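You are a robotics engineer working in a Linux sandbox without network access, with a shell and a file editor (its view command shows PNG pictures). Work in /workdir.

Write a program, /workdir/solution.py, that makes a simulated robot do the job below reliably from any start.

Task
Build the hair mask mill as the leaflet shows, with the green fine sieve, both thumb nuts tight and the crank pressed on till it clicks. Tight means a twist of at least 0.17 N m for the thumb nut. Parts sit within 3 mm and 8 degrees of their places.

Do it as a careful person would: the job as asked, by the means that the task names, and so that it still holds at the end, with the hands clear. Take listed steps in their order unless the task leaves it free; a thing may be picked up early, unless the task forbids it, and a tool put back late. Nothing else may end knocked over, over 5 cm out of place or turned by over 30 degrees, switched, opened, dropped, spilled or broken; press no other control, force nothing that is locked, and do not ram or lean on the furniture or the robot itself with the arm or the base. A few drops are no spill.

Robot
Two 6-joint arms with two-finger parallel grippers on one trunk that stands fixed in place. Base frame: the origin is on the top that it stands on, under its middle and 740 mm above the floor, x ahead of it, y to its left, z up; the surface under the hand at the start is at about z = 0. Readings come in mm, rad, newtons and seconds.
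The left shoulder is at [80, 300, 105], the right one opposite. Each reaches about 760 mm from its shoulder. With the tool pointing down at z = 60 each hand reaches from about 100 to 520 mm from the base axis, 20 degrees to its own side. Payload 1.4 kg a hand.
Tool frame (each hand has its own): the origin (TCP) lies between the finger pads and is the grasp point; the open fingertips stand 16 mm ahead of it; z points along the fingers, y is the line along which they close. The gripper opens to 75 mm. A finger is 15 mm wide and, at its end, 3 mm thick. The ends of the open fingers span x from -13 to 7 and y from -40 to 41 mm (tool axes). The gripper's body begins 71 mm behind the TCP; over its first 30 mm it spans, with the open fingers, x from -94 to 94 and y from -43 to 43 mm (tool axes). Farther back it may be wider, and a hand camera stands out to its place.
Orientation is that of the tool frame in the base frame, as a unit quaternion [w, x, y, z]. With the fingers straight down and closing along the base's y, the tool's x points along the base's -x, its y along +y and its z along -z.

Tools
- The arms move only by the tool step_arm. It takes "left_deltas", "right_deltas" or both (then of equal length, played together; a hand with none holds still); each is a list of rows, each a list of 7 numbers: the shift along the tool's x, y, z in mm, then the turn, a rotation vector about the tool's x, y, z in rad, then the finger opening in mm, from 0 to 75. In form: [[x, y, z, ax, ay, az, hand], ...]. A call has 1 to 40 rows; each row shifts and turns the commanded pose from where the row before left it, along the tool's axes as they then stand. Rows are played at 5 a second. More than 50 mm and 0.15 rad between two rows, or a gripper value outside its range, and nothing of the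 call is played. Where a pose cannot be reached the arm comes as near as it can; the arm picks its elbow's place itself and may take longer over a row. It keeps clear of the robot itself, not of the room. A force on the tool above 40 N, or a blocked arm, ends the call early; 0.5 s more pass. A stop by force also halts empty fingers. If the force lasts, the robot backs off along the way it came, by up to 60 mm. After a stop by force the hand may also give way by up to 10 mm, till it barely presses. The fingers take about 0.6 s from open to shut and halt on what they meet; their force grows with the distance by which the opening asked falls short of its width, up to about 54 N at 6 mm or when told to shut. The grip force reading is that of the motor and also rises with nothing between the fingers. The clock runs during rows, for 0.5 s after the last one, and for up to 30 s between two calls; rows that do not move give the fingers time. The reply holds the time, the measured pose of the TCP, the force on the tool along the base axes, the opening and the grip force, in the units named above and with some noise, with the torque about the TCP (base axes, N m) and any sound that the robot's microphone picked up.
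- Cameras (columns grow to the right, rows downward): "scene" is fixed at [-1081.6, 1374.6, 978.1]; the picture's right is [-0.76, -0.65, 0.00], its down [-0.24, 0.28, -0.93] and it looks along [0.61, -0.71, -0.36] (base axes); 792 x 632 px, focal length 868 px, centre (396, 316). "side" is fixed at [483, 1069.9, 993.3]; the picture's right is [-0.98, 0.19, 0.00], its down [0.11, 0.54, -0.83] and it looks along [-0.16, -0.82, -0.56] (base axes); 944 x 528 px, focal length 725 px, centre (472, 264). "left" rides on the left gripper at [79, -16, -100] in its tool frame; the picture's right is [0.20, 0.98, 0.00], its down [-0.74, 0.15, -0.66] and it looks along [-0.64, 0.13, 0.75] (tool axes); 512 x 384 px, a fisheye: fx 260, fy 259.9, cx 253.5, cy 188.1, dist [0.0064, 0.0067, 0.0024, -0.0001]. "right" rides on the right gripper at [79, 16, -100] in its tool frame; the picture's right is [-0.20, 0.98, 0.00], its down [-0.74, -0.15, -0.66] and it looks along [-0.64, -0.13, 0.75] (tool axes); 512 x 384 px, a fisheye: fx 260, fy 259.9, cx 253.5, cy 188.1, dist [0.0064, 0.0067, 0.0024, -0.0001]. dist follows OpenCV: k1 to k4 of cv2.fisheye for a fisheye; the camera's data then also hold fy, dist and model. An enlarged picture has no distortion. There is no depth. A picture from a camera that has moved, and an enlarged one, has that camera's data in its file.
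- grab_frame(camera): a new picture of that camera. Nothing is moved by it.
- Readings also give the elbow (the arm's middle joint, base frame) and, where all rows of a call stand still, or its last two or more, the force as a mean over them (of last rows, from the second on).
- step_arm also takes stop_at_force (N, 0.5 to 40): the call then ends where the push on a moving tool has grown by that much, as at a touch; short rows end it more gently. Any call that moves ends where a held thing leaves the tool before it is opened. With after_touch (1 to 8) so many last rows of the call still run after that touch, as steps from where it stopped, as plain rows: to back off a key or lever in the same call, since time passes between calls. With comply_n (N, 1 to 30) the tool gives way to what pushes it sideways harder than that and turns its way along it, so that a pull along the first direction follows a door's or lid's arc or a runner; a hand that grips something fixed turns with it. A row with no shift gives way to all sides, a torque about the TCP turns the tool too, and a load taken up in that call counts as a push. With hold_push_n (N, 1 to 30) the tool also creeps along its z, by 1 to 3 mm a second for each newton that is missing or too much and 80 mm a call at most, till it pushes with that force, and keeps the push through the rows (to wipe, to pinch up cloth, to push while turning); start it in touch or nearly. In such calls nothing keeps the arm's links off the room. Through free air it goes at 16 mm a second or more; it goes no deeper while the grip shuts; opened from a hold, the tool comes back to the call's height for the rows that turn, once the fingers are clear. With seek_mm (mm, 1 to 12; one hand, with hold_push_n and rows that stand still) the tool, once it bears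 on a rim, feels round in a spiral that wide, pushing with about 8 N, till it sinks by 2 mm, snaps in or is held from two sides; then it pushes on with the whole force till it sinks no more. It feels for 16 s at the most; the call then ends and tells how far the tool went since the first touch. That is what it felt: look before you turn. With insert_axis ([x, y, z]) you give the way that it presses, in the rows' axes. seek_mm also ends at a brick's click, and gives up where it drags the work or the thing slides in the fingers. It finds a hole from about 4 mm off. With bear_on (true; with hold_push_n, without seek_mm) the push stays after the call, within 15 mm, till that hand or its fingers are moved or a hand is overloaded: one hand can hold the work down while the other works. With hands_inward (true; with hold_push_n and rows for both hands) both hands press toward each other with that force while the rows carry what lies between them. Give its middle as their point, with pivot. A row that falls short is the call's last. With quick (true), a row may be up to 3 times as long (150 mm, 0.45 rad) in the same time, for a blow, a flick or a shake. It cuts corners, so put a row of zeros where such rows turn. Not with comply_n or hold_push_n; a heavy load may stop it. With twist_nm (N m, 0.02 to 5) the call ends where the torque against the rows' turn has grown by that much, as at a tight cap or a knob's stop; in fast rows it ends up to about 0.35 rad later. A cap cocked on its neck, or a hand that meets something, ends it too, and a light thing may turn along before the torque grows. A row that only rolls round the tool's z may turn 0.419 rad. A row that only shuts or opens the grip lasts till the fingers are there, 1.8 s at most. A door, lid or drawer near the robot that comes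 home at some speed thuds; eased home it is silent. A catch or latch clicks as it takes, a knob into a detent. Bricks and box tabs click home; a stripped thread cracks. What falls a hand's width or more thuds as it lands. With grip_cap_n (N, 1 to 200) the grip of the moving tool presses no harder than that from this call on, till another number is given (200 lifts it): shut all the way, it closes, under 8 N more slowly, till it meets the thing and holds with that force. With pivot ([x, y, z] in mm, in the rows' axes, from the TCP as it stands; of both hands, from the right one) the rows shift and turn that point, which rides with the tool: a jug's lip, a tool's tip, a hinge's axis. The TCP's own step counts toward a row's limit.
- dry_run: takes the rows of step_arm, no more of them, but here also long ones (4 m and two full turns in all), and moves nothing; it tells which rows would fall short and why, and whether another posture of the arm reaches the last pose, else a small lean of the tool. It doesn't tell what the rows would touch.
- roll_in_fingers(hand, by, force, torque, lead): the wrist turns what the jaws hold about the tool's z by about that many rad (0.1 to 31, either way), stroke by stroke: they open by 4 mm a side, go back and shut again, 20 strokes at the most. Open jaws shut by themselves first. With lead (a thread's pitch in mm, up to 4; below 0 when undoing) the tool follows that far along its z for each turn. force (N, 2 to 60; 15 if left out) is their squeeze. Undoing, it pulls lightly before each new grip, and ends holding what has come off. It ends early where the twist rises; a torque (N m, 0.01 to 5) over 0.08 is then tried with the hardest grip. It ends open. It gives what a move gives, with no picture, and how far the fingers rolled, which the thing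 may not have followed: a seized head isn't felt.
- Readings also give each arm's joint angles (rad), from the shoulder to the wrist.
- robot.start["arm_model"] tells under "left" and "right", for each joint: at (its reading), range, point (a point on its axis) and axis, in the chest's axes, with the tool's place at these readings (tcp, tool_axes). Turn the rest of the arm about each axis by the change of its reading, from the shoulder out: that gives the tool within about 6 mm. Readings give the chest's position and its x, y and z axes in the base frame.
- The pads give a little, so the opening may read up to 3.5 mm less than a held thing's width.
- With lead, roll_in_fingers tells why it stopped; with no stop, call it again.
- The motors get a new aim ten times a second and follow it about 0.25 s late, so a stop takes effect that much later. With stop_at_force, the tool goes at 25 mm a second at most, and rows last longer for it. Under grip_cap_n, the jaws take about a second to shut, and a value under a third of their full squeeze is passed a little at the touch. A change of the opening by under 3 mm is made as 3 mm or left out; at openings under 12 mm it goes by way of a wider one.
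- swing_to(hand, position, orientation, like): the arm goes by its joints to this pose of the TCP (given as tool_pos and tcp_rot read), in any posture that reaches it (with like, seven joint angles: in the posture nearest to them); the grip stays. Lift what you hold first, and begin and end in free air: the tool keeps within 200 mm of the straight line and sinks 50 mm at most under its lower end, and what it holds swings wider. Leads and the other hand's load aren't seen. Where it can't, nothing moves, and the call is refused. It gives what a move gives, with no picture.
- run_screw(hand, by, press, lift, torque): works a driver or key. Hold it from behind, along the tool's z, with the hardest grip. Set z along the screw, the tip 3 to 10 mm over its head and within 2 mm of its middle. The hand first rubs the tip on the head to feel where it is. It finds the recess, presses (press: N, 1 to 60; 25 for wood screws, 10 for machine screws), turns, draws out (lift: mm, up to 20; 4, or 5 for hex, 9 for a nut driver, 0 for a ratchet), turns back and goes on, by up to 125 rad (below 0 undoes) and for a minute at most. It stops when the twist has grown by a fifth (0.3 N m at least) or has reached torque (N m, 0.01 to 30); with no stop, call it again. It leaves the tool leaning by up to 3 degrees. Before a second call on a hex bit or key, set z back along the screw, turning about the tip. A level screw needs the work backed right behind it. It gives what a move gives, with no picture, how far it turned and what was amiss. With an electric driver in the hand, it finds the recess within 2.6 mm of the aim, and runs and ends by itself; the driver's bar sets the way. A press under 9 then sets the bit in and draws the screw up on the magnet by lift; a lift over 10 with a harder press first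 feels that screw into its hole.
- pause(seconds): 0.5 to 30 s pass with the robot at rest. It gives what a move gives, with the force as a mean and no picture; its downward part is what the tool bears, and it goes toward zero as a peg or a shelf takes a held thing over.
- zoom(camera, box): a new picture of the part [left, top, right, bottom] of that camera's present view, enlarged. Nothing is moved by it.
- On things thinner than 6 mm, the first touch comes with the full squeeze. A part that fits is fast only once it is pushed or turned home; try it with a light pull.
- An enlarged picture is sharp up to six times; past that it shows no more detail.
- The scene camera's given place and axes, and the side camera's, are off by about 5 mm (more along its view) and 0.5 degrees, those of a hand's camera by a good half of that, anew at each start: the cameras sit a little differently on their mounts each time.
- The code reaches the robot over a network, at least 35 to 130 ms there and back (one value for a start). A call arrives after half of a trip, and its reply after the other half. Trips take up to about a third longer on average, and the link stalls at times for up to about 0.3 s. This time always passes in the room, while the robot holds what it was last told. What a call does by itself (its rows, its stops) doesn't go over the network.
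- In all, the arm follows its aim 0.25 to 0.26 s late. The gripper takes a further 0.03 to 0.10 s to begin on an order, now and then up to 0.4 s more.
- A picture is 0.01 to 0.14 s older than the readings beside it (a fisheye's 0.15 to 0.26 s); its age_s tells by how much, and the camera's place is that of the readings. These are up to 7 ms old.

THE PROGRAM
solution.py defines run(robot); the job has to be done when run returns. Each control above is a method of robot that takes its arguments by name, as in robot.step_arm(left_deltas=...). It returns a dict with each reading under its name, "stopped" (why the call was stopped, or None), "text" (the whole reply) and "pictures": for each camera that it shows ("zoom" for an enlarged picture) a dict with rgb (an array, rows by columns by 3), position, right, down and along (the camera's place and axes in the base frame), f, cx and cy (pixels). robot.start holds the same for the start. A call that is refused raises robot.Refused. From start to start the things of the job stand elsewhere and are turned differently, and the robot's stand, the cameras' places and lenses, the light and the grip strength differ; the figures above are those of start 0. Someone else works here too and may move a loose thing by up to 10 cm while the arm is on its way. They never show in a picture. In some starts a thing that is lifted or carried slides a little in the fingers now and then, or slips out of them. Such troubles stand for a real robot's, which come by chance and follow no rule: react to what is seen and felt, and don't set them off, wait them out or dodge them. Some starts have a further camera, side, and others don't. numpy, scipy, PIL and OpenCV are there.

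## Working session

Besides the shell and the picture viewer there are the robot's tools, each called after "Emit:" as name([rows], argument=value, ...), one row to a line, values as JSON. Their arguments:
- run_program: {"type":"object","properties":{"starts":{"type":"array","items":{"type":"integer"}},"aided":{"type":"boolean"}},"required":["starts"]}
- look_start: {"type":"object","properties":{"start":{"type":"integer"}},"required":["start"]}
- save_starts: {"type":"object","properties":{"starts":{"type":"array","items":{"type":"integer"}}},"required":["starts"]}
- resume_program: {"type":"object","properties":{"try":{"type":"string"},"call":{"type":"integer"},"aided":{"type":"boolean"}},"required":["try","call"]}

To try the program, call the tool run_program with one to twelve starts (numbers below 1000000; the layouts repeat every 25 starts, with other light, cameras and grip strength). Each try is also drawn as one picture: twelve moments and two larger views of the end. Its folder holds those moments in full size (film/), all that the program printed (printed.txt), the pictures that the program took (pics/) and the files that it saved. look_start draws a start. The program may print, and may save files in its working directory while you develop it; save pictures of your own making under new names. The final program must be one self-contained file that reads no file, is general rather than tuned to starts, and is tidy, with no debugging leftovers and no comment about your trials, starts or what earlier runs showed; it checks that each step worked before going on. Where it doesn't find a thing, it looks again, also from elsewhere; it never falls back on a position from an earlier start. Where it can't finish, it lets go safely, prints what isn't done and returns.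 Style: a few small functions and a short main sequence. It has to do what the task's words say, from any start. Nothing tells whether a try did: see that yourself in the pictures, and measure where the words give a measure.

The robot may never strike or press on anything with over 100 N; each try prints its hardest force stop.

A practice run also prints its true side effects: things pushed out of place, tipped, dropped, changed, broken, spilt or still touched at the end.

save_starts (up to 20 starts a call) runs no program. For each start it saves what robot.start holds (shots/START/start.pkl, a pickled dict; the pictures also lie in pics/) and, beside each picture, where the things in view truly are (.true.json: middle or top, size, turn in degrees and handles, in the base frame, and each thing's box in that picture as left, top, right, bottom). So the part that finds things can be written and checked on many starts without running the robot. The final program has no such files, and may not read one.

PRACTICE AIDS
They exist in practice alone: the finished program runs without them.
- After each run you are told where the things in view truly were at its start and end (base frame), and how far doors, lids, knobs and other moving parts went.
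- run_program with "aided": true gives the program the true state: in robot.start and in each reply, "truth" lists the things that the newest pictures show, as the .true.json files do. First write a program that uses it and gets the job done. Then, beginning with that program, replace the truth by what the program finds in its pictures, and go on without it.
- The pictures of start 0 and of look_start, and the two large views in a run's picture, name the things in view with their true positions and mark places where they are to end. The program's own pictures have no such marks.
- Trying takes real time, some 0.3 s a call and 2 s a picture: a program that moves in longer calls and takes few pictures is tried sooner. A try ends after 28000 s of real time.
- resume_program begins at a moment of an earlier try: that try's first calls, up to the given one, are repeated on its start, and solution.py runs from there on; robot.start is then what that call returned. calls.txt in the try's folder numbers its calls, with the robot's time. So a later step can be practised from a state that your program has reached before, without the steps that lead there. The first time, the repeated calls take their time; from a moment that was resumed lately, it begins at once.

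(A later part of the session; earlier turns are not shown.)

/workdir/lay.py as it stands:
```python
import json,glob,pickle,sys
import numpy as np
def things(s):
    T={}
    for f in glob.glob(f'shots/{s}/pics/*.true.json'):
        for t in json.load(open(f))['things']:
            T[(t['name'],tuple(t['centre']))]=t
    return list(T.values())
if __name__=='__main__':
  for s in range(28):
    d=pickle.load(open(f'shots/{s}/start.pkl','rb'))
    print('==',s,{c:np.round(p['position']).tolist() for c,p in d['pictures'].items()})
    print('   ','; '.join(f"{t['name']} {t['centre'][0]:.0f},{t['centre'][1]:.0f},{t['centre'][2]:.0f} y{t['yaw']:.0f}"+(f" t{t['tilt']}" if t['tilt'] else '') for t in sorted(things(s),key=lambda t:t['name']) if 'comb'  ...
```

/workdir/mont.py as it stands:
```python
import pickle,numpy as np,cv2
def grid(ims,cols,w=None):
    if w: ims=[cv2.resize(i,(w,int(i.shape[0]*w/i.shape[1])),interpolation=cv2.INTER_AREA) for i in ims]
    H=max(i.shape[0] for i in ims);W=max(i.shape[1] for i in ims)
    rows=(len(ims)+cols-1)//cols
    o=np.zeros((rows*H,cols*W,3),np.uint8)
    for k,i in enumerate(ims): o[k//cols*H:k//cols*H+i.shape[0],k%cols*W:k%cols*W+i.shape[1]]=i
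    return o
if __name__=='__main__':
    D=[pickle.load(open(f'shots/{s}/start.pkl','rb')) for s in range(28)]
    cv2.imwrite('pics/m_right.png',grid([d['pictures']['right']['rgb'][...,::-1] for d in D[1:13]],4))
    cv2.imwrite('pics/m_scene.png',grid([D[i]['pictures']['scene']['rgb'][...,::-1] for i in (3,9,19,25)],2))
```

```bash
cd /workdir; ls runs/005_start19 runs/005_start19/*/; cut -c1-400 runs/005_start19/printed.txt | head -40; cat runs/005_start19/calls.txt
```

```text
runs/005_start19:
calls.txt
film
film.png
pics
printed.txt
solution.py

runs/005_start19/film/:
00_0s.png
01_0s.png
02_0s.png
03_3s.png
04_3s.png
05_3s.png
06_3s.png
07_3s.png
08_3s.png
09_3s.png
10_3s.png
11_3s.png

runs/005_start19/pics/:
000_left.json
000_left.png
000_right.json
000_right.png
000_scene.json
000_scene.png
000_side.json
000_side.png
002_scene.json
002_scene.png
003_zoom.json
003_zoom.png
004_zoom.json
004_zoom.png
005_zoom.json
005_zoom.png
006_zoom.json
006_zoom.png
007_zoom.json
007_zoom.png
008_zoom.json
008_zoom.png
t: 2.8
left_tool_pos: [399.0, 292.7, 113.0]
left_tcp_rot: [-0.003, -0.004, 1.0, -0.006]
left_wrist_force: [-0.2, 1.2, -0.3]
left_torque: [0.01, -0.03, 0.04]
left_gripper_width: 75.0
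left_grip_force: 0.1
left_joint angles: [0.012, 0.44, 0.0, 1.335, 1.374, 1.557, 0.019]
left_elbow: [192.9, 298.0, 344.0]
right_tool_pos: [287.6, -471.0, 148.6]
right_tcp_rot: [-0.036, 0.311, 0.949, 0.017]
right_wrist_force: [-2.0, 3.3, -2.3]
right_torque: [0.08, -0.05, -0.03]
right_gripper_width: 75.0
right_grip_force: 0.1
right_joint angles: [-0.646, 0.293, 0.0, 1.41, 1.517, 1.562, -0.012]
right_elbow: [136.9, -358.0, 358.0]
right joints allow a turn about the tool's z of: [2.094, -2.094]
the right forearm leant on something, up to 46 N
chest position: [-0.1, -0.2, 105.1]
chest axes: [[1.0, -0.0002, 0.0], [0.0002, 1.0, 0.0], [0.0, 0.0, 1.0]]
head pan, tilt: [-0.229, 0.841]
hardest press of base, trunk or arm so far: 45 N
stops so far: 1
stopped in row 11 (right hand): the arm was blocked (forearm on something outside); the commanded pose is now the measured one dict_keys(['stopped', 'text', 't', 'left_tool_pos', 'left_tcp_rot', 'left_wrist_force', 'left_torque', 'left_gripper_width', 'left_grip_force', 'left_joint angles', 'left_elbow', 'right_tool_pos', 'right_tcp_rot', 'right_wrist_force', 'right_torque', 'right_gripper_width',
taken dict_keys(['stopped', 'text', 'taken', 'truth', 'pictures'])
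4.40 times; it has an f, cx and cy of its own
{'position': array([-81.1, -18.4, 640.9]), 'right': array([-0.2266, -0.974 ,  0.    ]), 'down': array([-0.726 ,  0.1689, -0.6666]), 'along': array([ 0.6493, -0.1511, -0.7454]), 'f': 1314.9, 'cx': 334.4, 'cy': 650.4, 'age_s': 0.035, 'rgb': (632, 792, 3)}
2.16 times; it has an f, cx and cy of its own
{'position': array([ 239.4, -416.9,  254.5]), 'right': array([ 0.7434,  0.6688, -0.0092]), 'down': array([ 0.5408, -0.593 ,  0.5965]), 'along': array([ 0.3935, -0.4484, -0.8025]), 'f': 560.9, 'cx': 248.6, 'cy': 443.8, 'age_s': 0.175, 'rgb': (512, 512, 3)}
[{'name': 'catch cup', 'centre': [340.0, -308.0, 29.0], 'size': [58.0, 57.0, 58.0], 'yaw': 7.0, 'tilt': 0, 'foot_top_z': [0.0, 58.0]}, {'name': 'mill hopper', 'centre': [387.0, -456.0, 23.0], 'size': [144.0, 91.0, 46.0], 'yaw': -25.0, 'tilt': 0, 'foot_top_z': [0.0, 46.0]}, {'name': 'fine sieve', 'centre': [199.0, -444.0, 13.0], 'size': [52.0, 52.0, 26.0], 'yaw': -18.0, 'tilt': 0, 'foot_top_z': [0.
1 2.8 s step_arm
2 2.9 s grab_frame
3 2.9 s zoom
4 3.0 s zoom
5 3.0 s zoom
6 3.1 s zoom
7 3.1 s zoom
8 3.2 s zoom
```

View /workdir/runs/005_start19/film.png

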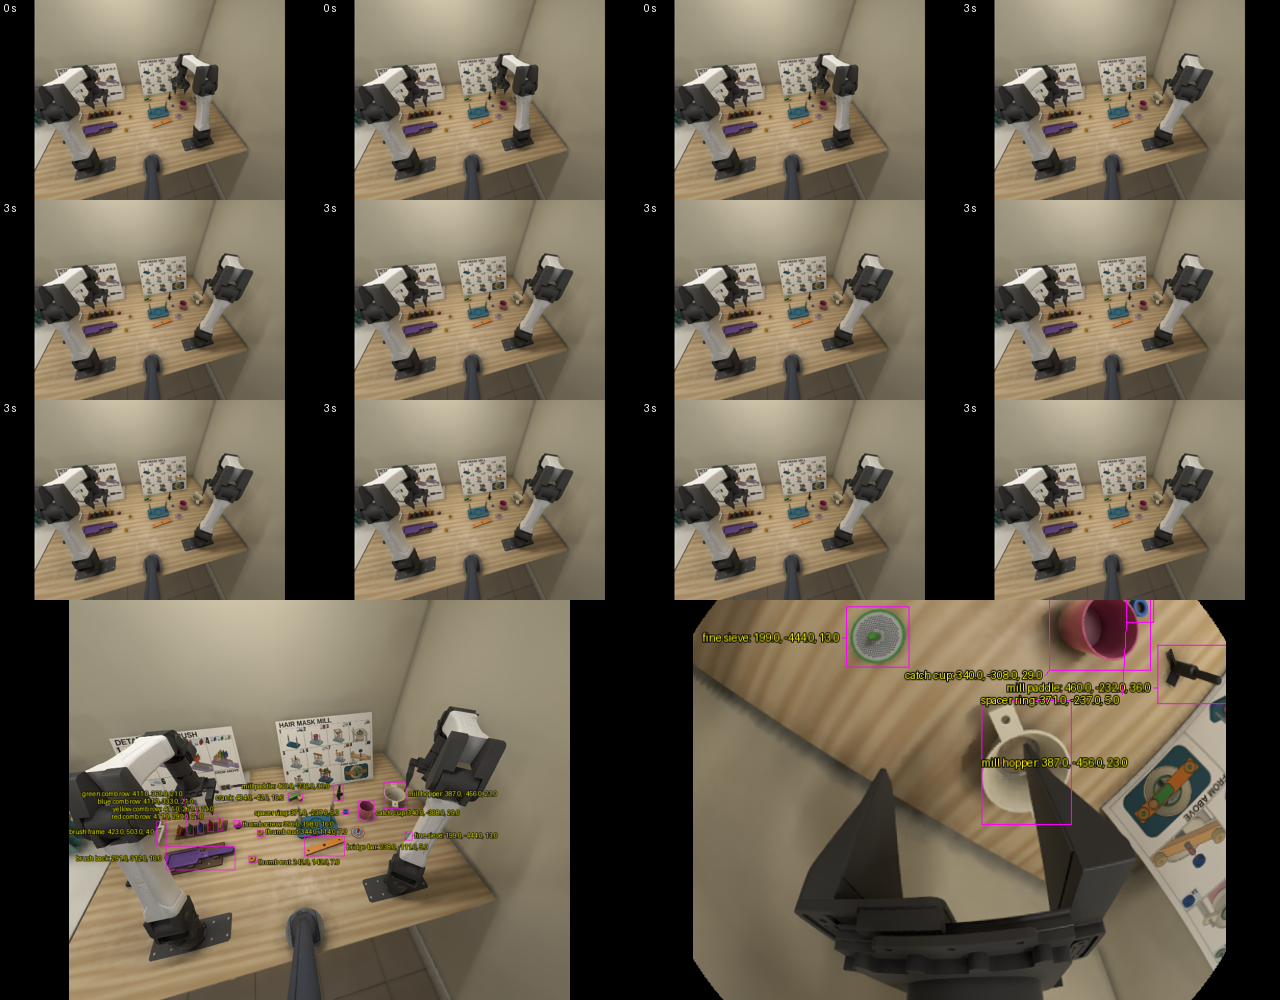

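View /workdir/runs/005_start19/pics/003_zoom.png

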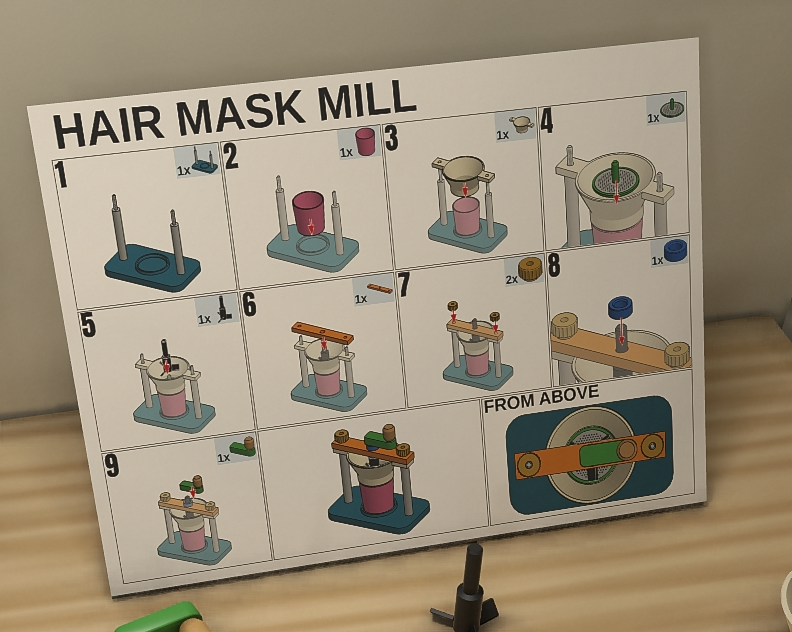

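```bash
cd /workdir; python3 -c "
from mont import *
cv2.imwrite('pics/leaf.png',grid([cv2.imread(f'runs/005_start19/pics/00{i}_zoom.png') for i in (4,5,6,7)],2))"
```

```text
(no output)
```

View /workdir/pics/leaf.png

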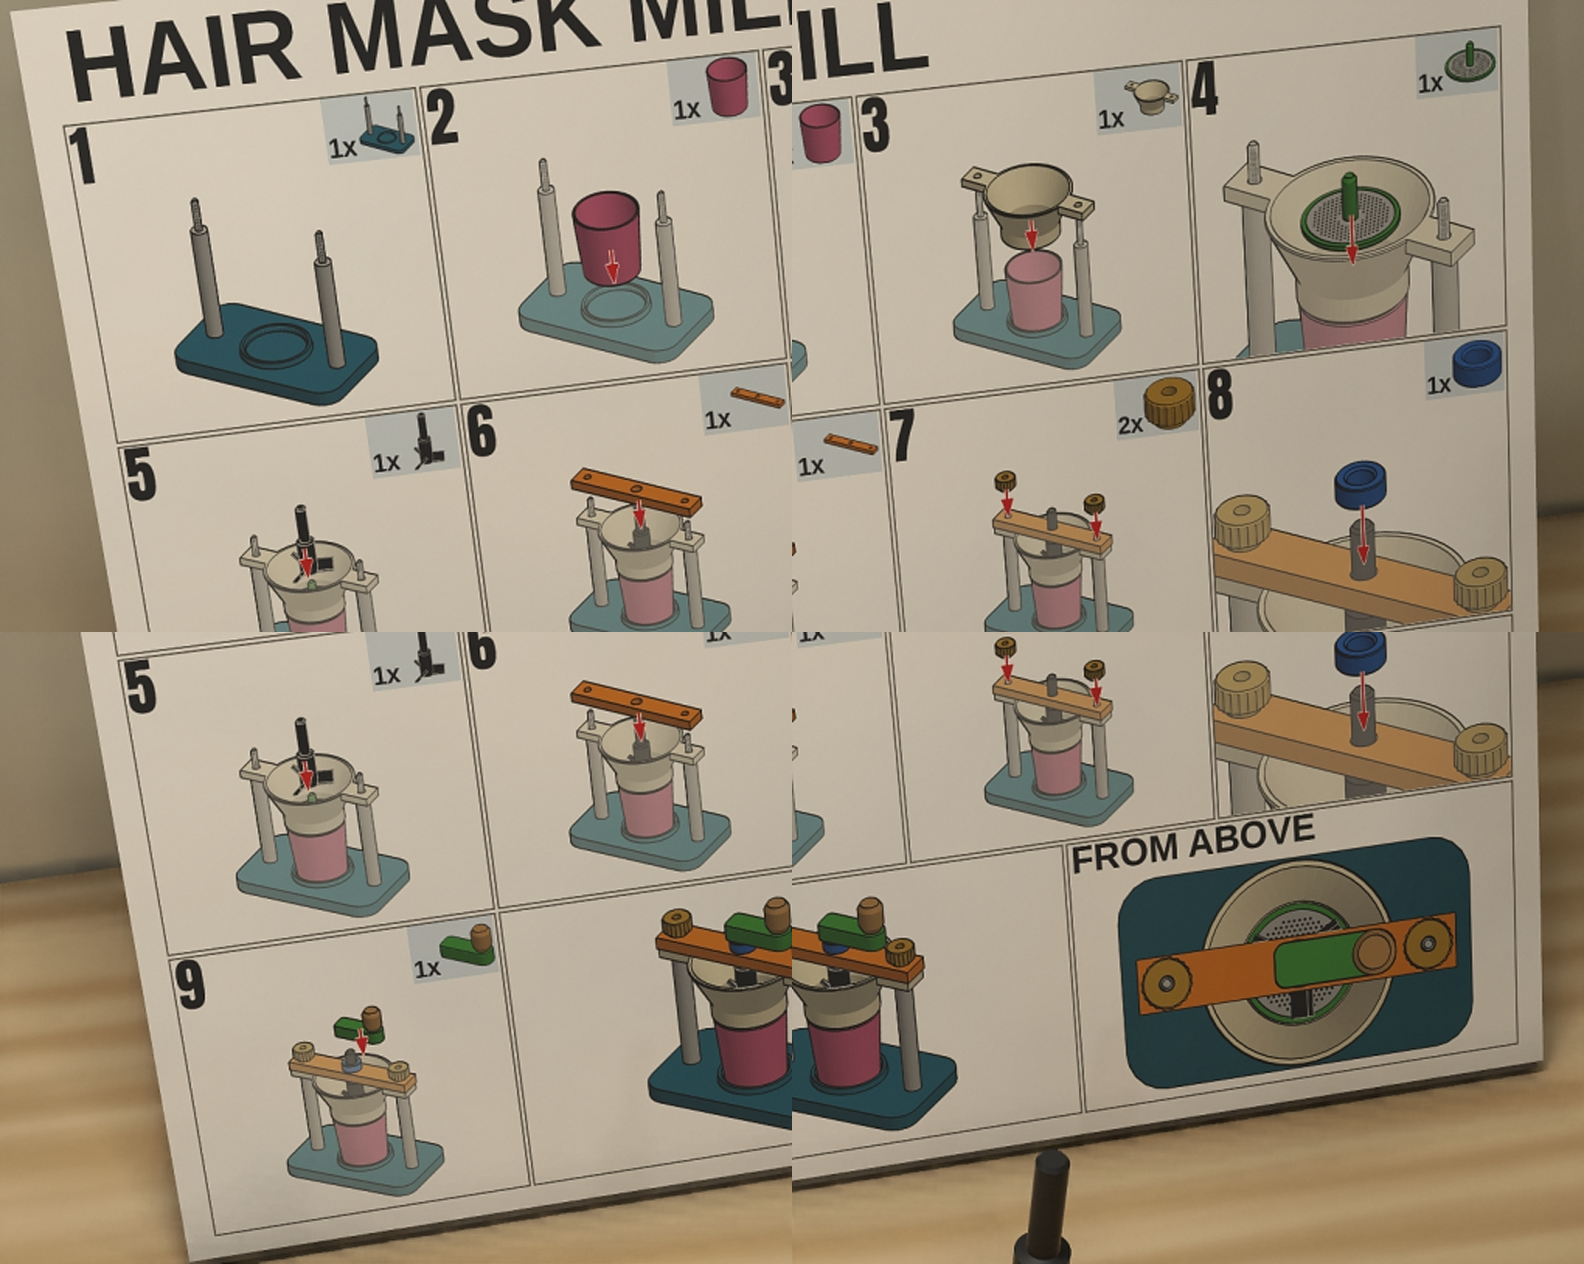

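```bash
cd /workdir
cat > base.py <<'E'
import numpy as np, cv2, pickle, time
from scipy.spatial.transform import Rotation as Ro
def q2R(q): return Ro.from_quat([q[1],q[2],q[3],q[0]]).as_matrix()
def R2q(R):
    q=Ro.from_matrix(R).as_quat(); return [q[3],q[0],q[1],q[2]]
DOWN=np.diag([-1.,1,-1])
def Rz(a): return np.array([[np.cos(a),-np.sin(a),0],[np.sin(a),np.cos(a),0],[0,0,1]])
def Ry(a): return np.array([[np.cos(a),0,np.sin(a)],[0,1,0],[-np.sin(a),0,np.cos(a)]])
def Rx(a): return np.array([[1,0,0],[0,np.cos(a),-np.sin(a)],[0,np.sin(a),np.cos(a)]])
def rv(v): return cv2.Rodrigues(np.asarray(v,float))[0]
def lg(R): return Ro.from_matrix(R).as_rotvec()
SIDE={'left':1,'right':-1}
LIM=np.array([[-2.58,2.58],[-1.536,2.059],[0.035,3.054],[-1.536,1.536],[-1.535,1.535],[-2.059,2.059]])
T0=np.array([[0,0,1.],[0,1,0],[-1,0,0]])
def fk(hand,q):
    """q: azimuth, shoulder, elbow, wrist pitch, wrist side (0 straight), roll"""
    A=Rz(q[0]);b=np.array([60,300.*SIDE[hand],105]);sh=b+A@[20,0,0]
    R2=A@Ry(q[1]);el=sh+R2@[0,0,264]
    R3=R2@Ry(q[2]-np.pi/2);j4=el+R3@[245,0,60]
    R4=R3@Ry(q[3]);W=j4+R4@[74,0,0]
    R=R4@Rz(q[4])@Rx(q[5])@T0
    return W+R@[44,0,166.3],R
def ik(hand,p,R):
    W=p-R@[44,0,166.3]-[60,300.*SIDE[hand],105]
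    q0=np.arctan2(W[1],W[0]);M=Rz(-q0)@R@T0.T
    q4=np.arcsin(np.clip(M[1,0],-1,1));pit=np.arctan2(-M[2,0],M[0,0]);q5=np.arctan2(-M[1,2],M[1,1])
    r=np.hypot(W[0],W[1])-20-74*np.cos(pit);z=W[2]+74*np.sin(pit)
    L=np.hypot(245,60);d=np.hypot(r,z);c=(d*d-264**2-L*L)/(2*264*L)
    if abs(c)>1: return None
    bend=np.arccos(c);q1=np.arctan2(r,z)-np.arctan2(L*np.sin(bend),264+L*c)
    q2=bend+np.arctan2(60,245)
    return np.array([q0,q1,q2,pit-q1-q2+np.pi/2,q4,q5])
def margin(q): return -1 if q is None else float(np.min(np.minimum(q-LIM[:,0],LIM[:,1]-q)))
def readq(hand,r):
    a=np.array(r[hand+'_joint angles'])[[0,1,3,4,5,6]];s=-SIDE[hand]
    return np.array([a[0]*s,a[1],a[2],a[3],(np.pi/2-a[4])*s,a[5]*s])
def tool(az,pitch=0,yaw=0): return Rz(az)@Ry(-pitch)@Rz(yaw)@DOWN
LOG=[]
class Hand:
    def __init__(s,robot,name):
        s.robot=robot;s.name=name;s.take(robot.start);s.cp=s.p.copy();s.cR=s.R.copy();s.g=75
    def take(s,r):
        s.r=r;s.p=np.array(r[s.name+'_tool_pos']);s.R=q2R(r[s.name+'_tcp_rot']);s.F=np.array(r[s.name+'_wrist_force']);s.w=r[s.name+'_gripper_width']
    def play(s,poses,g=None,still=0,**kw):
        g=s.g if g is None else g;rows=[]
        for p,R in poses:
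            rows.append([*map(float,s.cR.T@(p-s.cp)),*map(float,lg(s.cR.T@R)),g]);s.cp,s.cR=p,R
        rows+=[[0,0,0,0,0,0,g]]*still
        for i in range(0,len(rows),40):
            r=s.robot.step_arm(**{s.name+'_deltas':rows[i:i+40]},**kw);s.take(r)
            if r['stopped']:
                print('STOP',r['stopped']);s.cp,s.cR=s.p.copy(),s.R.copy();break
        s.g=g;return r
    def go(s,p=None,R=None,g=None,step=30,astep=.12,**kw):
        p=s.cp if p is None else np.array(p,float);R=s.cR if R is None else R
        w=lg(s.cR.T@R);n=int(max(1,np.ceil(np.linalg.norm(p-s.cp)/step),np.ceil(np.linalg.norm(w)/astep)))
        return s.play([(s.cp+(p-s.cp)*t,s.cR@rv(w*t)) for t in np.arange(1,n+1)/n],g,**kw)
    def goq(s,q,g=None,**kw):
        q0=ik(s.name,s.cp,s.cR);q=np.array(q,float)
        for n in range(1,200):
            P=[fk(s.name,q0+(q-q0)*t) for t in np.arange(n+1)/n]
            if all(np.linalg.norm(a[0]-b[0])<35 and np.linalg.norm(lg(a[1].T@b[1]))<.13 for a,b in zip(P,P[1:])): break
        return s.play(P[1:],g,**kw)
    def shot(s,tag='',box=None):
        r=s.robot.zoom(camera=s.name,box=box) if box else s.robot.grab_frame(camera=s.name)
        pic=list(r['pictures'].values())[0]
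        LOG.append(dict(tag=tag,hand=s.name,pic=pic,r={k:v for k,v in s.r.items() if k!='pictures'},cp=s.cp,cR=s.cR));return pic
def dump(): pickle.dump(LOG,open('log.pkl','wb'))
E
python3 - <<'E'
from base import *
for st in (0,1,21):
    d=pickle.load(open(f'shots/{st}/start.pkl','rb'))
    for h in SIDE:
        p=np.array(d[h+'_tool_pos']);R=q2R(d[h+'_tcp_rot'])
        print(st,h,np.round(ik(h,p,R),3),np.round(readq(h,d),3),np.round(fk(h,readq(h,d))[0]-p,1),np.round(lg(fk(h,readq(h,d))[1]@R.T),3))
for z in (100,130,160,190,220,250,300):
    print(z,[(pt,[r for r in range(100,700,10) if margin(ik('right',np.array([60+r,-300,z]),tool(0,np.radians(pt))))>.03][-1:]) for pt in (0,5,10,15,20,30,40)])
E
```

```text
0 left [-0.011  0.438  1.333  1.381 -0.012 -0.017] [-0.01   0.438  1.332  1.382 -0.012 -0.017] [-0.   0.5  0.1] [0.    0.001 0.001]
0 right [0.009 0.447 1.287 1.421 0.016 0.017] [0.009 0.447 1.288 1.421 0.016 0.016] [-0.2 -0.1 -0.2] [-0.     0.001  0.001]
1 left [-0.011  0.441  1.31   1.398 -0.014 -0.015] [-0.01   0.44   1.312  1.396 -0.016 -0.014] [ 0.1 -0.  -0.1] [-0.002 -0.001  0.   ]
1 right [0.01  0.46  1.257 1.449 0.018 0.018] [0.01  0.461 1.255 1.45  0.018 0.017] [ 0.1 -0.2 -0.1] [-0.001  0.001  0.001]
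21 left [-0.012  0.439  1.336  1.372 -0.014 -0.019] [-0.012  0.438  1.337  1.372 -0.014 -0.017] [-0.1 -0.   0.1] [ 0.    -0.    -0.003]
21 right [-1.03   0.032  1.808  1.312 -0.01  -1.014] [-1.03   0.031  1.808  1.312 -0.01  -1.014] [0.  0.  0.3] [-0.001 -0.     0.   ]
100 [(0, [400]), (5, [440]), (10, [470]), (15, [490]), (20, [520]), (30, [560]), (40, [610])]
130 [(0, [360]), (5, [400]), (10, [440]), (15, [470]), (20, [500]), (30, [550]), (40, [590])]
160 [(0, [300]), (5, [360]), (10, [410]), (15, [440]), (20, [480]), (30, [530]), (40, [580])]
190 [(0, []), (5, [260]), (10, [350]), (15, [410]), (20, [450]), (30, [510]), (40, [560])]
220 [(0, []), (5, []), (10, []), (15, [340]), (20, [400]), (30, [480]), (40, [530])]
250 [(0, []), (5, []), (10, []), (15, []), (20, [320]), (30, [450]), (40, [510])]
300 [(0, []), (5, []), (10, []), (15, []), (20, []), (30, [320]), (40, [450])]
```

```bash
cd /workdir; cat base.py > solution.py; cat >> solution.py <<'E'
def run(robot):
    rng=np.random.default_rng(0)
    for name in ('right','left'):
        s=SIDE[name];h=Hand(robot,name);home=ik(name,h.p,h.R)
        h.go([370,300*s,165],tool(0,.25))
        t=time.time()
        # survey
        for az,r,z,pt in [(0,200,260,.45),(.5,200,260,.45),(1.,200,260,.45),(.75,340,250,.45)]:
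            a=-s*az;q=ik(name,np.array([60+r*np.cos(a),300*s+r*np.sin(a),z]),tool(a,pt));print(np.round(q,2))
            h.goq(q,still=2);h.shot('survey')
        tgt=np.array([331,-2,60.])
        a0=np.arctan2(tgt[1]-300*s,tgt[0]-60)
        n=0
        while n<10:
            R=tool(a0,rng.uniform(0,.5),rng.uniform(-1.5,1.5))
            p=tgt+rng.uniform(-1,1,3)*[70,70,0]+[0,0,rng.uniform(115,160)]
            q=ik(name,p,R)
            if margin(q)<.04: continue
            d=R.T@(tgt-p)-[79,-16*s,-100];d/=np.linalg.norm(d)
            if not -.62<d@[-.74,.15*s,-.66]<-.25 or abs(d@[.2*s,.98,0])>.4: continue
            h.goq(q,still=2);h.shot('stand');n+=1
            print(name,np.round(q,2),np.round(h.p-h.cp,1),np.round(np.degrees(lg(h.R@h.cR.T)),1),h.F)
        print('time',time.time()-t)
        if name=='right':
            h.goq(ik(name,np.array([300,-120,190.]),tool(.64,.25)),still=2)
            for ax in range(3):
                for sg in (1,-1):
                    o=[]
                    for k in range(8):
                        p0=h.p.copy();h.go(h.cp+np.eye(3)[ax]*sg*1.5);o.append(np.round(h.p-p0,1).tolist())
                    print(ax,sg,o,np.round(h.p-h.cp,1),h.F)
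            print('time',time.time()-t)
        h.goq(ik(name,np.array([300,300*s,200.]),tool(0,.3)))
        for g in (75,40,20,0):
            h.go(g=g,still=3);h.shot(f'g{g}')
        h.shot('z',[196,90,346,240])
    dump()
E
```

```text
(no output)
```

Emit:
run_program(starts=[1], aided=true)

```text
start 1: the program ran to its end; ended at 121 s after 127 calls; force stops 0; side effects: none; picture: runs/006_start1/film.png
truly, at the start (base frame, mm): catch cup middle [136.0, -164.0, 29.0], turned -172.0 degrees; mill hopper middle [411.0, -319.0, 23.0], turned 153.0 degrees; fine sieve middle [380.0, -202.0, 13.0], turned 85.0 degrees; mill paddle middle [147.0, -426.0, 36.0], turned 162.0 degrees; bridge bar middle [205.0, 150.0, 5.0], turned -160.0 degrees; spacer ring middle [227.0, -294.0, 5.0], turned -87.0 degrees; thumb nut middle [344.0, 241.0, 7.0], turned 167.0 degrees; thumb nut middle [219.0, 41.0, 7.0], turned 9.0 degrees; crank middle [414.0, 173.0, 10.0], turned -119.0 degrees; thumb screw middle [396.0, 298.0, 16.0], turned -90.0 degrees; yellow comb row middle [411.0, 361.0, 21.0], turned -90.0 degrees; red comb row middle [411.0, 397.0, 21.0], turned -90.0 degrees; blue comb row middle [411.0, 433.0, 21.0], turned -90.0 degrees; brush back middle [291.0, 412.0, 16.0], turned -90.0 degrees; green comb row middle [411.0, 469.0, 21.0], turned -90.0 degrees; coarse sieve middle [266.0, -152.0, 13.0], turned -90.0 degrees
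truly, at the end (base frame, mm): catch cup middle [136.0, -164.0, 29.0], turned -172.0 degrees; mill hopper middle [411.0, -319.0, 23.0], turned 153.0 degrees; fine sieve middle [380.0, -202.0, 13.0], turned 85.0 degrees; mill paddle middle [147.0, -426.0, 36.0], turned 162.0 degrees; bridge bar middle [205.0, 150.0, 5.0], turned -160.0 degrees; spacer ring middle [227.0, -294.0, 5.0], turned -87.0 degrees; thumb nut middle [344.0, 241.0, 7.0], turned 167.0 degrees; thumb nut middle [219.0, 41.0, 7.0], turned 9.0 degrees; crank middle [414.0, 173.0, 10.0], turned -119.0 degrees; thumb screw middle [396.0, 298.0, 16.0], turned -90.0 degrees; yellow comb row middle [411.0, 361.0, 21.0], turned -90.0 degrees; brush back middle [291.0, 412.0, 16.0], turned -90.0 degrees; red comb row middle [411.0, 397.0, 21.0], turned -90.0 degrees; blue comb row middle [411.0, 433.0, 21.0], turned -90.0 degrees; coarse sieve middle [266.0, -152.0, 13.0], turned -90.0 degrees; green comb row middle [411.0, 469.0, 21.0], turned -90.0 degrees
.9  0.6] [ 1.2  0.6 -1. ] [-4.4 -7.1 -5.3]
right [0.8  0.3  1.29 1.08 0.02 0.36] [-3.1 -2.2  8.1] [-0.3 -1.2  0.9] [-0.3  0.4  4.1]
right [ 0.99  0.49  1.    1.22 -0.07  0.11] [-2.  -1.3  2.9] [ 1.5  0.7 -0.6] [-4.5 -7.8 -5.9]
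time 35.480207681655884
0 1 [[-0.1, 0.3, 0.0], [0.9, -1.3, -0.1], [0.4, -0.5, 0.0], [0.7, -0.7, 0.2], [0.3, -0.4, 0.0], [0.5, -0.5, 0.1], [0.8, -0.8, -0.2], [0.9, -0.5, -0.8]] [-2.1 -0.8 -0.2] [-5.7 -2.4 -4.6]
0 -1 [[0.1, -0.2, -0.1], [0.0, -0.1, 0.0], [-0.3, 0.3, 0.0], [-0.2, 0.2, -0.1], [-0.4, 0.4, -0.1], [-0.2, 0.0, -0.1], [0.0, -0.1, -0.1], [-0.8, -0.1, -0.7]] [ 8.1 -0.4 -1.4] [6.  3.3 4.5]
1 1 [[-0.3, 0.3, 0.0], [-1.4, 1.3, -0.2], [-0.8, 1.3, 0.3], [-0.7, 1.0, -0.1], [-0.8, 1.0, 0.0], [-0.8, 0.8, 0.1], [-0.6, 1.0, 0.3], [-1.0, 1.4, 0.1]] [ 1.7 -4.3 -0.9] [-2.5 -4.6 -4.9]
1 -1 [[0.0, 0.0, -0.1], [0.1, -0.1, 0.0], [0.1, -0.2, 0.0], [0.7, -0.7, -0.2], [0.2, -0.3, -0.1], [0.1, -0.1, 0.0], [0.7, -0.7, -0.3], [0.2, -1.4, -0.5]] [ 3.8  4.2 -2.1] [4.5 4.9 4.1]
2 1 [[-0.1, -0.2, 0.0], [-0.8, -0.8, 0.2], [-0.8, -0.6, -0.2], [-1.4, -1.0, 0.0], [-0.7, -0.9, 0.4], [0.1, 0.1, 3.5], [0.2, 0.2, 2.4], [-0.2, -0.3, 1.4]] [ 0.1  0.7 -6.4] [-2.8 -0.4 -5.3]
2 -1 [[-0.2, -0.1, 0.0], [0.1, 0.0, 0.1], [0.0, 0.0, 0.0], [0.0, 0.0, -0.1], [-0.3, -0.2, -0.9], [-0.4, -0.5, -2.8], [0.5, 0.4, -0.7], [-0.1, -0.3, -2.8]] [-0.3 -0.  -1.6] [4.7 4.3 5.1]
time 63.866270303726196
[ 0.   -0.36  1.57  1.48  0.   -0.  ]
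[-0.5  -0.36  1.57  1.48  0.   -0.  ]
[-1.   -0.36  1.57  1.48 -0.    0.  ]
[-0.75  0.12  1.2   1.37 -0.   -0.  ]
left [-1.    0.08  1.55  1.09  0.07  0.61] [-0.8 -0.4 -4.4] [0.6 1.8 0.5] [ 4.5 -5.6  4. ]
left [-0.93  0.32  1.25  1.08  0.04 -0.35] [-6.2  5.6  0.4] [ 1.3 -0.  -1. ] [-4.2  3.8 -2.8]
left [-0.67  0.38  1.17  1.17 -0.07  0.23] [-0.1  0.7  3.7] [-0.4 -1.   0.9] [-7.2  5.3 -6.3]
left [-0.74  0.    1.6   1.22 -0.03 -1.15] [ 7.  -4.6 -0.3] [-0.6 -0.5 -0.7] [ 5.5 -3.5  3.2]
left [-0.77  0.21  1.44  1.   -0.03 -0.78] [-4.3  6.5 -1.6] [0.4 1.3 0.8] [-3.   4.2 -2.5]
left [-0.73  0.58  0.85  1.36 -0.04 -0.76] [-0.2 -0.6  2.4] [-0.6 -0.7  0.4] [-7.5  6.6 -6.3]
left [-0.78  0.1   1.38  1.3  -0.02 -1.  ] [ 0.5  1.2 -0.6] [ 0.3  1.  -0.6] [ 5.1 -3.1  4.9]
left [-0.62  0.38  1.04  1.31 -0.09  0.43] [-5.6  2.7  2.4] [0.7 0.1 0.6] [-8.3  4.2 -6.6]
left [-0.9   0.06  1.43  1.2   0.02 -0.3 ] [ 0.5  0.1 -2.9] [ 0.7  0.9 -0.9] [ 4.3 -3.6  5.2]
left [-0.96  0.19  1.36  1.24  0.04  0.41] [-0.3  1.1  0.1] [-1.1  0.3  1.1] [-4.   7.6 -6.3]
time 29.778156280517578
```

```bash
cd /workdir; d=$(ls -d runs/*_start* | tail -1); echo $d; ls $d; cat $d/printed.txt; python3 -c "
from mont import *
L=pickle.load(open('$d/log.pkl','rb'))
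cv2.imwrite('pics/a.png',grid([l['pic']['rgb'][...,::-1] for l in L if l['hand']=='right'][:16],4))"
```

```text
runs/006_start1
calls.txt
film
film.png
log.pkl
pics
printed.txt
solution.py
[ 0.   -0.36  1.57  1.48  0.   -0.  ]
[ 0.5  -0.36  1.57  1.48 -0.    0.  ]
[ 1.   -0.36  1.57  1.48  0.   -0.  ]
[0.75 0.12 1.2  1.37 0.   0.  ]
right [0.74 0.04 1.42 1.36 0.03 0.61] [ 0.4 -0.6 -3.3] [-1.5  0.2  1.2] [2.8 5.1 5.3]
right [0.54 0.18 1.4  1.14 0.12 1.14] [-3.5 -2.2  8.4] [-0.7 -1.4  0.9] [-1.5  0.7  1.7]
right [ 0.95  0.36  1.15  1.3  -0.04  0.44] [-1.5 -0.8  2.6] [ 1.1  0.5 -0.7] [-4.9 -7.3 -6.7]
right [ 0.79  0.53  0.89  1.47  0.01 -1.21] [-1.9  0.2  3.5] [ 0.2 -1.  -0.5] [-7.2 -5.9 -5.4]
right [ 1.04  0.2   1.29  1.26 -0.08 -1.08] [ 0.   0.8 -3.6] [-0.7  1.3  0.8] [3.6 5.  5.1]
right [ 0.61  0.38  1.17  1.23  0.08 -0.24] [-4.8 -4.4  2. ] [-1.1 -0.4  1. ] [-6.  -3.8 -3.2]
right [0.79 0.02 1.55 1.13 0.02 0.78] [ 1.3 -1.2 -2.7] [-0.4  1.1  0.9] [5.3 3.4 3.7]
right [ 0.89  0.23  1.26  1.25 -0.02 -0.12] [-1.5 -0.9  0.6] [ 1.2  0.6 -1. ] [-4.4 -7.1 -5.3]
right [0.8  0.3  1.29 1.08 0.02 0.36] [-3.1 -2.2  8.1] [-0.3 -1.2  0.9] [-0.3  0.4  4.1]
right [ 0.99  0.49  1.    1.22 -0.07  0.11] [-2.  -1.3  2.9] [ 1.5  0.7 -0.6] [-4.5 -7.8 -5.9]
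time 35.480207681655884
0 1 [[-0.1, 0.3, 0.0], [0.9, -1.3, -0.1], [0.4, -0.5, 0.0], [0.7, -0.7, 0.2], [0.3, -0.4, 0.0], [0.5, -0.5, 0.1], [0.8, -0.8, -0.2], [0.9, -0.5, -0.8]] [-2.1 -0.8 -0.2] [-5.7 -2.4 -4.6]
0 -1 [[0.1, -0.2, -0.1], [0.0, -0.1, 0.0], [-0.3, 0.3, 0.0], [-0.2, 0.2, -0.1], [-0.4, 0.4, -0.1], [-0.2, 0.0, -0.1], [0.0, -0.1, -0.1], [-0.8, -0.1, -0.7]] [ 8.1 -0.4 -1.4] [6.  3.3 4.5]
1 1 [[-0.3, 0.3, 0.0], [-1.4, 1.3, -0.2], [-0.8, 1.3, 0.3], [-0.7, 1.0, -0.1], [-0.8, 1.0, 0.0], [-0.8, 0.8, 0.1], [-0.6, 1.0, 0.3], [-1.0, 1.4, 0.1]] [ 1.7 -4.3 -0.9] [-2.5 -4.6 -4.9]
1 -1 [[0.0, 0.0, -0.1], [0.1, -0.1, 0.0], [0.1, -0.2, 0.0], [0.7, -0.7, -0.2], [0.2, -0.3, -0.1], [0.1, -0.1, 0.0], [0.7, -0.7, -0.3], [0.2, -1.4, -0.5]] [ 3.8  4.2 -2.1] [4.5 4.9 4.1]
2 1 [[-0.1, -0.2, 0.0], [-0.8, -0.8, 0.2], [-0.8, -0.6, -0.2], [-1.4, -1.0, 0.0], [-0.7, -0.9, 0.4], [0.1, 0.1, 3.5], [0.2, 0.2, 2.4], [-0.2, -0.3, 1.4]] [ 0.1  0.7 -6.4] [-2.8 -0.4 -5.3]
2 -1 [[-0.2, -0.1, 0.0], [0.1, 0.0, 0.1], [0.0, 0.0, 0.0], [0.0, 0.0, -0.1], [-0.3, -0.2, -0.9], [-0.4, -0.5, -2.8], [0.5, 0.4, -0.7], [-0.1, -0.3, -2.8]] [-0.3 -0.  -1.6] [4.7 4.3 5.1]
time 63.866270303726196
[ 0.   -0.36  1.57  1.48  0.   -0.  ]
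[-0.5  -0.36  1.57  1.48  0.   -0.  ]
[-1.   -0.36  1.57  1.48 -0.    0.  ]
[-0.75  0.12  1.2   1.37 -0.   -0.  ]
left [-1.    0.08  1.55  1.09  0.07  0.61] [-0.8 -0.4 -4.4] [0.6 1.8 0.5] [ 4.5 -5.6  4. ]
left [-0.93  0.32  1.25  1.08  0.04 -0.35] [-6.2  5.6  0.4] [ 1.3 -0.  -1. ] [-4.2  3.8 -2.8]
left [-0.67  0.38  1.17  1.17 -0.07  0.23] [-0.1  0.7  3.7] [-0.4 -1.   0.9] [-7.2  5.3 -6.3]
left [-0.74  0.    1.6   1.22 -0.03 -1.15] [ 7.  -4.6 -0.3] [-0.6 -0.5 -0.7] [ 5.5 -3.5  3.2]
left [-0.77  0.21  1.44  1.   -0.03 -0.78] [-4.3  6.5 -1.6] [0.4 1.3 0.8] [-3.   4.2 -2.5]
left [-0.73  0.58  0.85  1.36 -0.04 -0.76] [-0.2 -0.6  2.4] [-0.6 -0.7  0.4] [-7.5  6.6 -6.3]
left [-0.78  0.1   1.38  1.3  -0.02 -1.  ] [ 0.5  1.2 -0.6] [ 0.3  1.  -0.6] [ 5.1 -3.1  4.9]
left [-0.62  0.38  1.04  1.31 -0.09  0.43] [-5.6  2.7  2.4] [0.7 0.1 0.6] [-8.3  4.2 -6.6]
left [-0.9   0.06  1.43  1.2   0.02 -0.3 ] [ 0.5  0.1 -2.9] [ 0.7  0.9 -0.9] [ 4.3 -3.6  5.2]
left [-0.96  0.19  1.36  1.24  0.04  0.41] [-0.3  1.1  0.1] [-1.1  0.3  1.1] [-4.   7.6 -6.3]
time 29.778156280517578
```

View /workdir/pics/a.png

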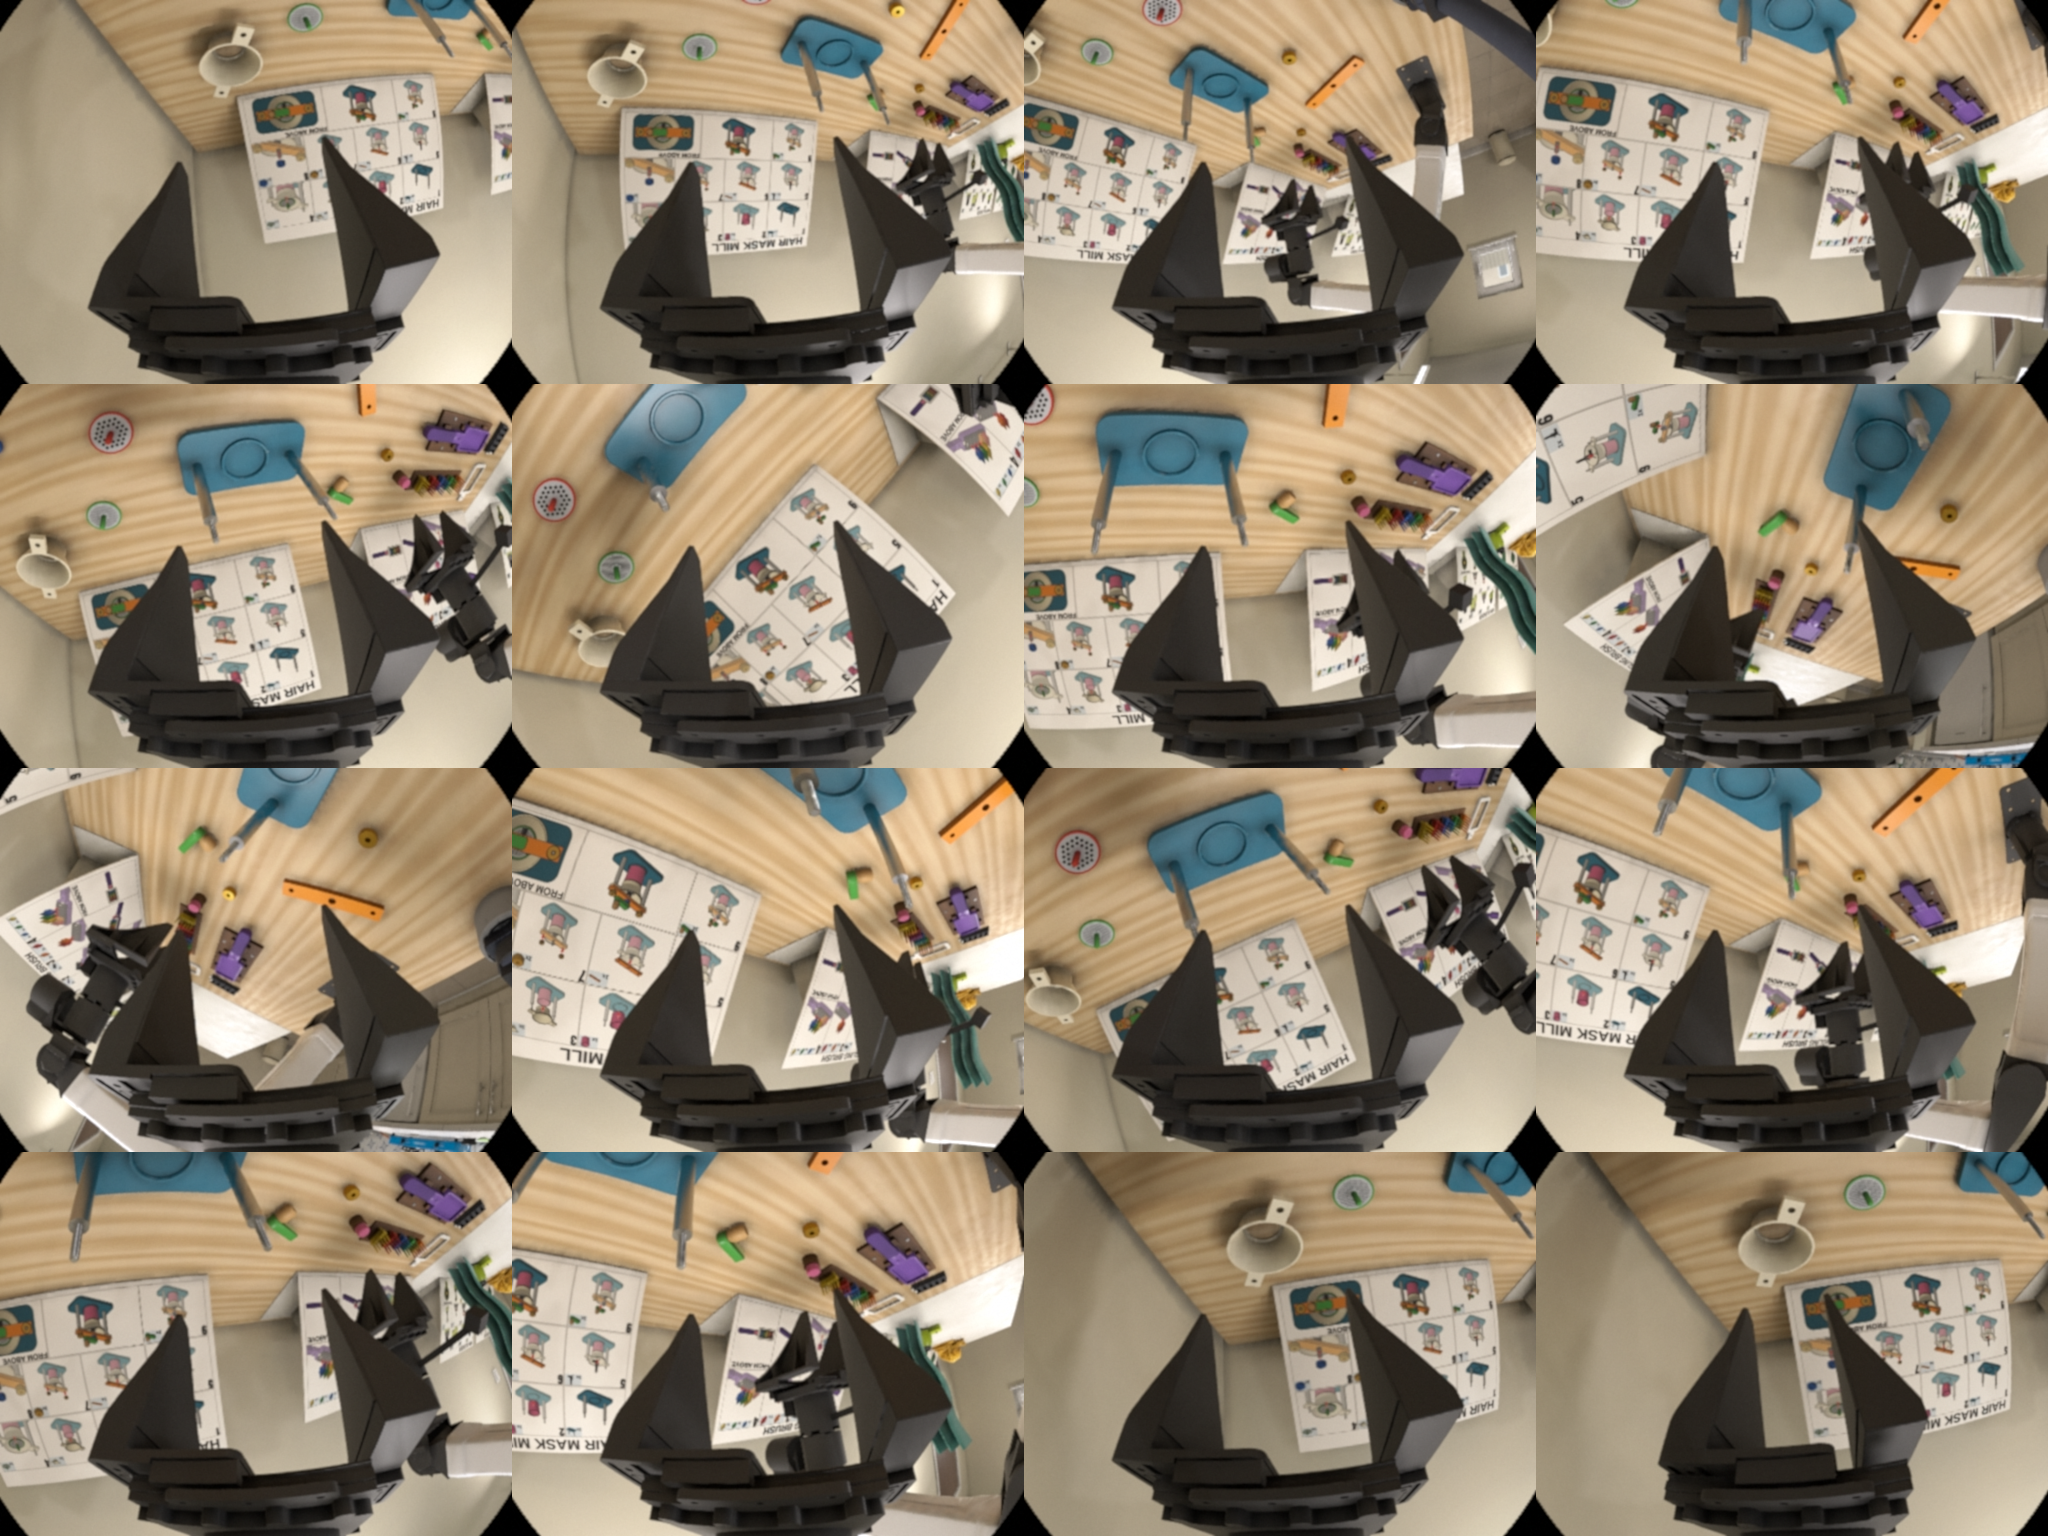

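```bash
cd /workdir; cat >> base.py <<'E'
def cam_in_tool(hand):
    s=SIDE[hand];al=np.array([-.64,.13*s,.755]);al/=np.linalg.norm(al);ri=np.array([.2*s,.98,0]);ri-=al*(ri@al);ri/=np.linalg.norm(ri)
    return np.array([79,-16.*s,-100]),np.c_[ri,np.cross(al,ri),al]
def fish(X,pic):
    r=np.hypot(X[...,0],X[...,1])+1e-9;th=np.arctan2(r,X[...,2]);k=pic['dist'];t2=th*th
    d=th*(1+t2*(k[0]+t2*(k[1]+t2*(k[2]+t2*k[3]))))/r
    return np.stack([pic['f']*X[...,0]*d+pic['cx'],pic['fy']*X[...,1]*d+pic['cy']],-1)
def zoom_at(h,P,rad,tag=''):
    c,M=cam_in_tool(h.name);X=M.T@(h.R.T@(P-h.p)-c);u=fish(X,h.robot.start['pictures'][h.name]);w=260*rad/np.linalg.norm(X)
    return h.shot(tag,[int(max(0,u[0]-w)),int(max(0,u[1]-w)),int(min(511,u[0]+w)),int(min(383,u[1]+w))])
E
cat base.py > solution.py; cat >> solution.py <<'E'
def run(robot):
    T={t['name']+str(int(t['centre'][0])):t for t in robot.start['truth']}
    H={n:Hand(robot,n) for n in SIDE}
    for n,h in H.items(): h.go([370,300*SIDE[n],165],tool(0,.25))
    jobs=[('right','mill hopper',[411,-319,23],95),('right','fine sieve',[380,-202,13],45),('right','spacer ring',[227,-294,5],30),('right','mill paddle',[147,-426,36],55),('right','catch cup',[136,-164,29],55),('right','stand',[331,-2,50],120),
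      ('left','thumb nut',[344,241,7],30),('left','crank',[414,173,10],45),('left','bridge bar',[205,150,5],95),('left','stand',[331,-2,50],120)]
    for name,tag,P,rad in jobs:
        h=H[name];s=SIDE[name];P=np.array(P,float);a0=np.arctan2(P[1]-300*s,P[0]-60)
        if name=='left' and H['right'].p[1]>-250: H['right'].goq(ik('right',np.array([300,-300,200.]),tool(0,.3)))
        for yaw,pt in ((0,.05),(1.1,.3),(-1.1,.3),(0,.6)):
            if tag=='mill paddle' and yaw>0: yaw=.6
            R=tool(a0,pt,yaw);c,M=cam_in_tool(name)
            for D in range(170,400,10):
                d=R@M@np.array([0,-.42,.9]);d/=np.linalg.norm(d)
                p=P-d*D-R@c;q=ik(name,p,R)
                if p[2]>{'stand':175,'mill paddle':100,'catch cup':90,'mill hopper':100}.get(tag,70): break
            if margin(q)<.0 or np.hypot(p[0]-60,p[1]-300*s)<110 or (tag!='stand' and abs(p[1])<150 and p[0]>200): print('skip',tag,yaw,pt);continue
            h.go(h.cp+[0,0,max(0,150-h.cp[2])]) if margin(ik(name,h.cp+[0,0,max(0,150-h.cp[2])],h.cR))>0 else None
            h.goq(q,still=2);h.shot(tag+' full');zoom_at(h,P,rad,tag)
            if tag=='stand':
                for y in (-60,60): zoom_at(h,np.array([331,y,125.]),35,'post')
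    dump()
E
```

```text
(no output)
```

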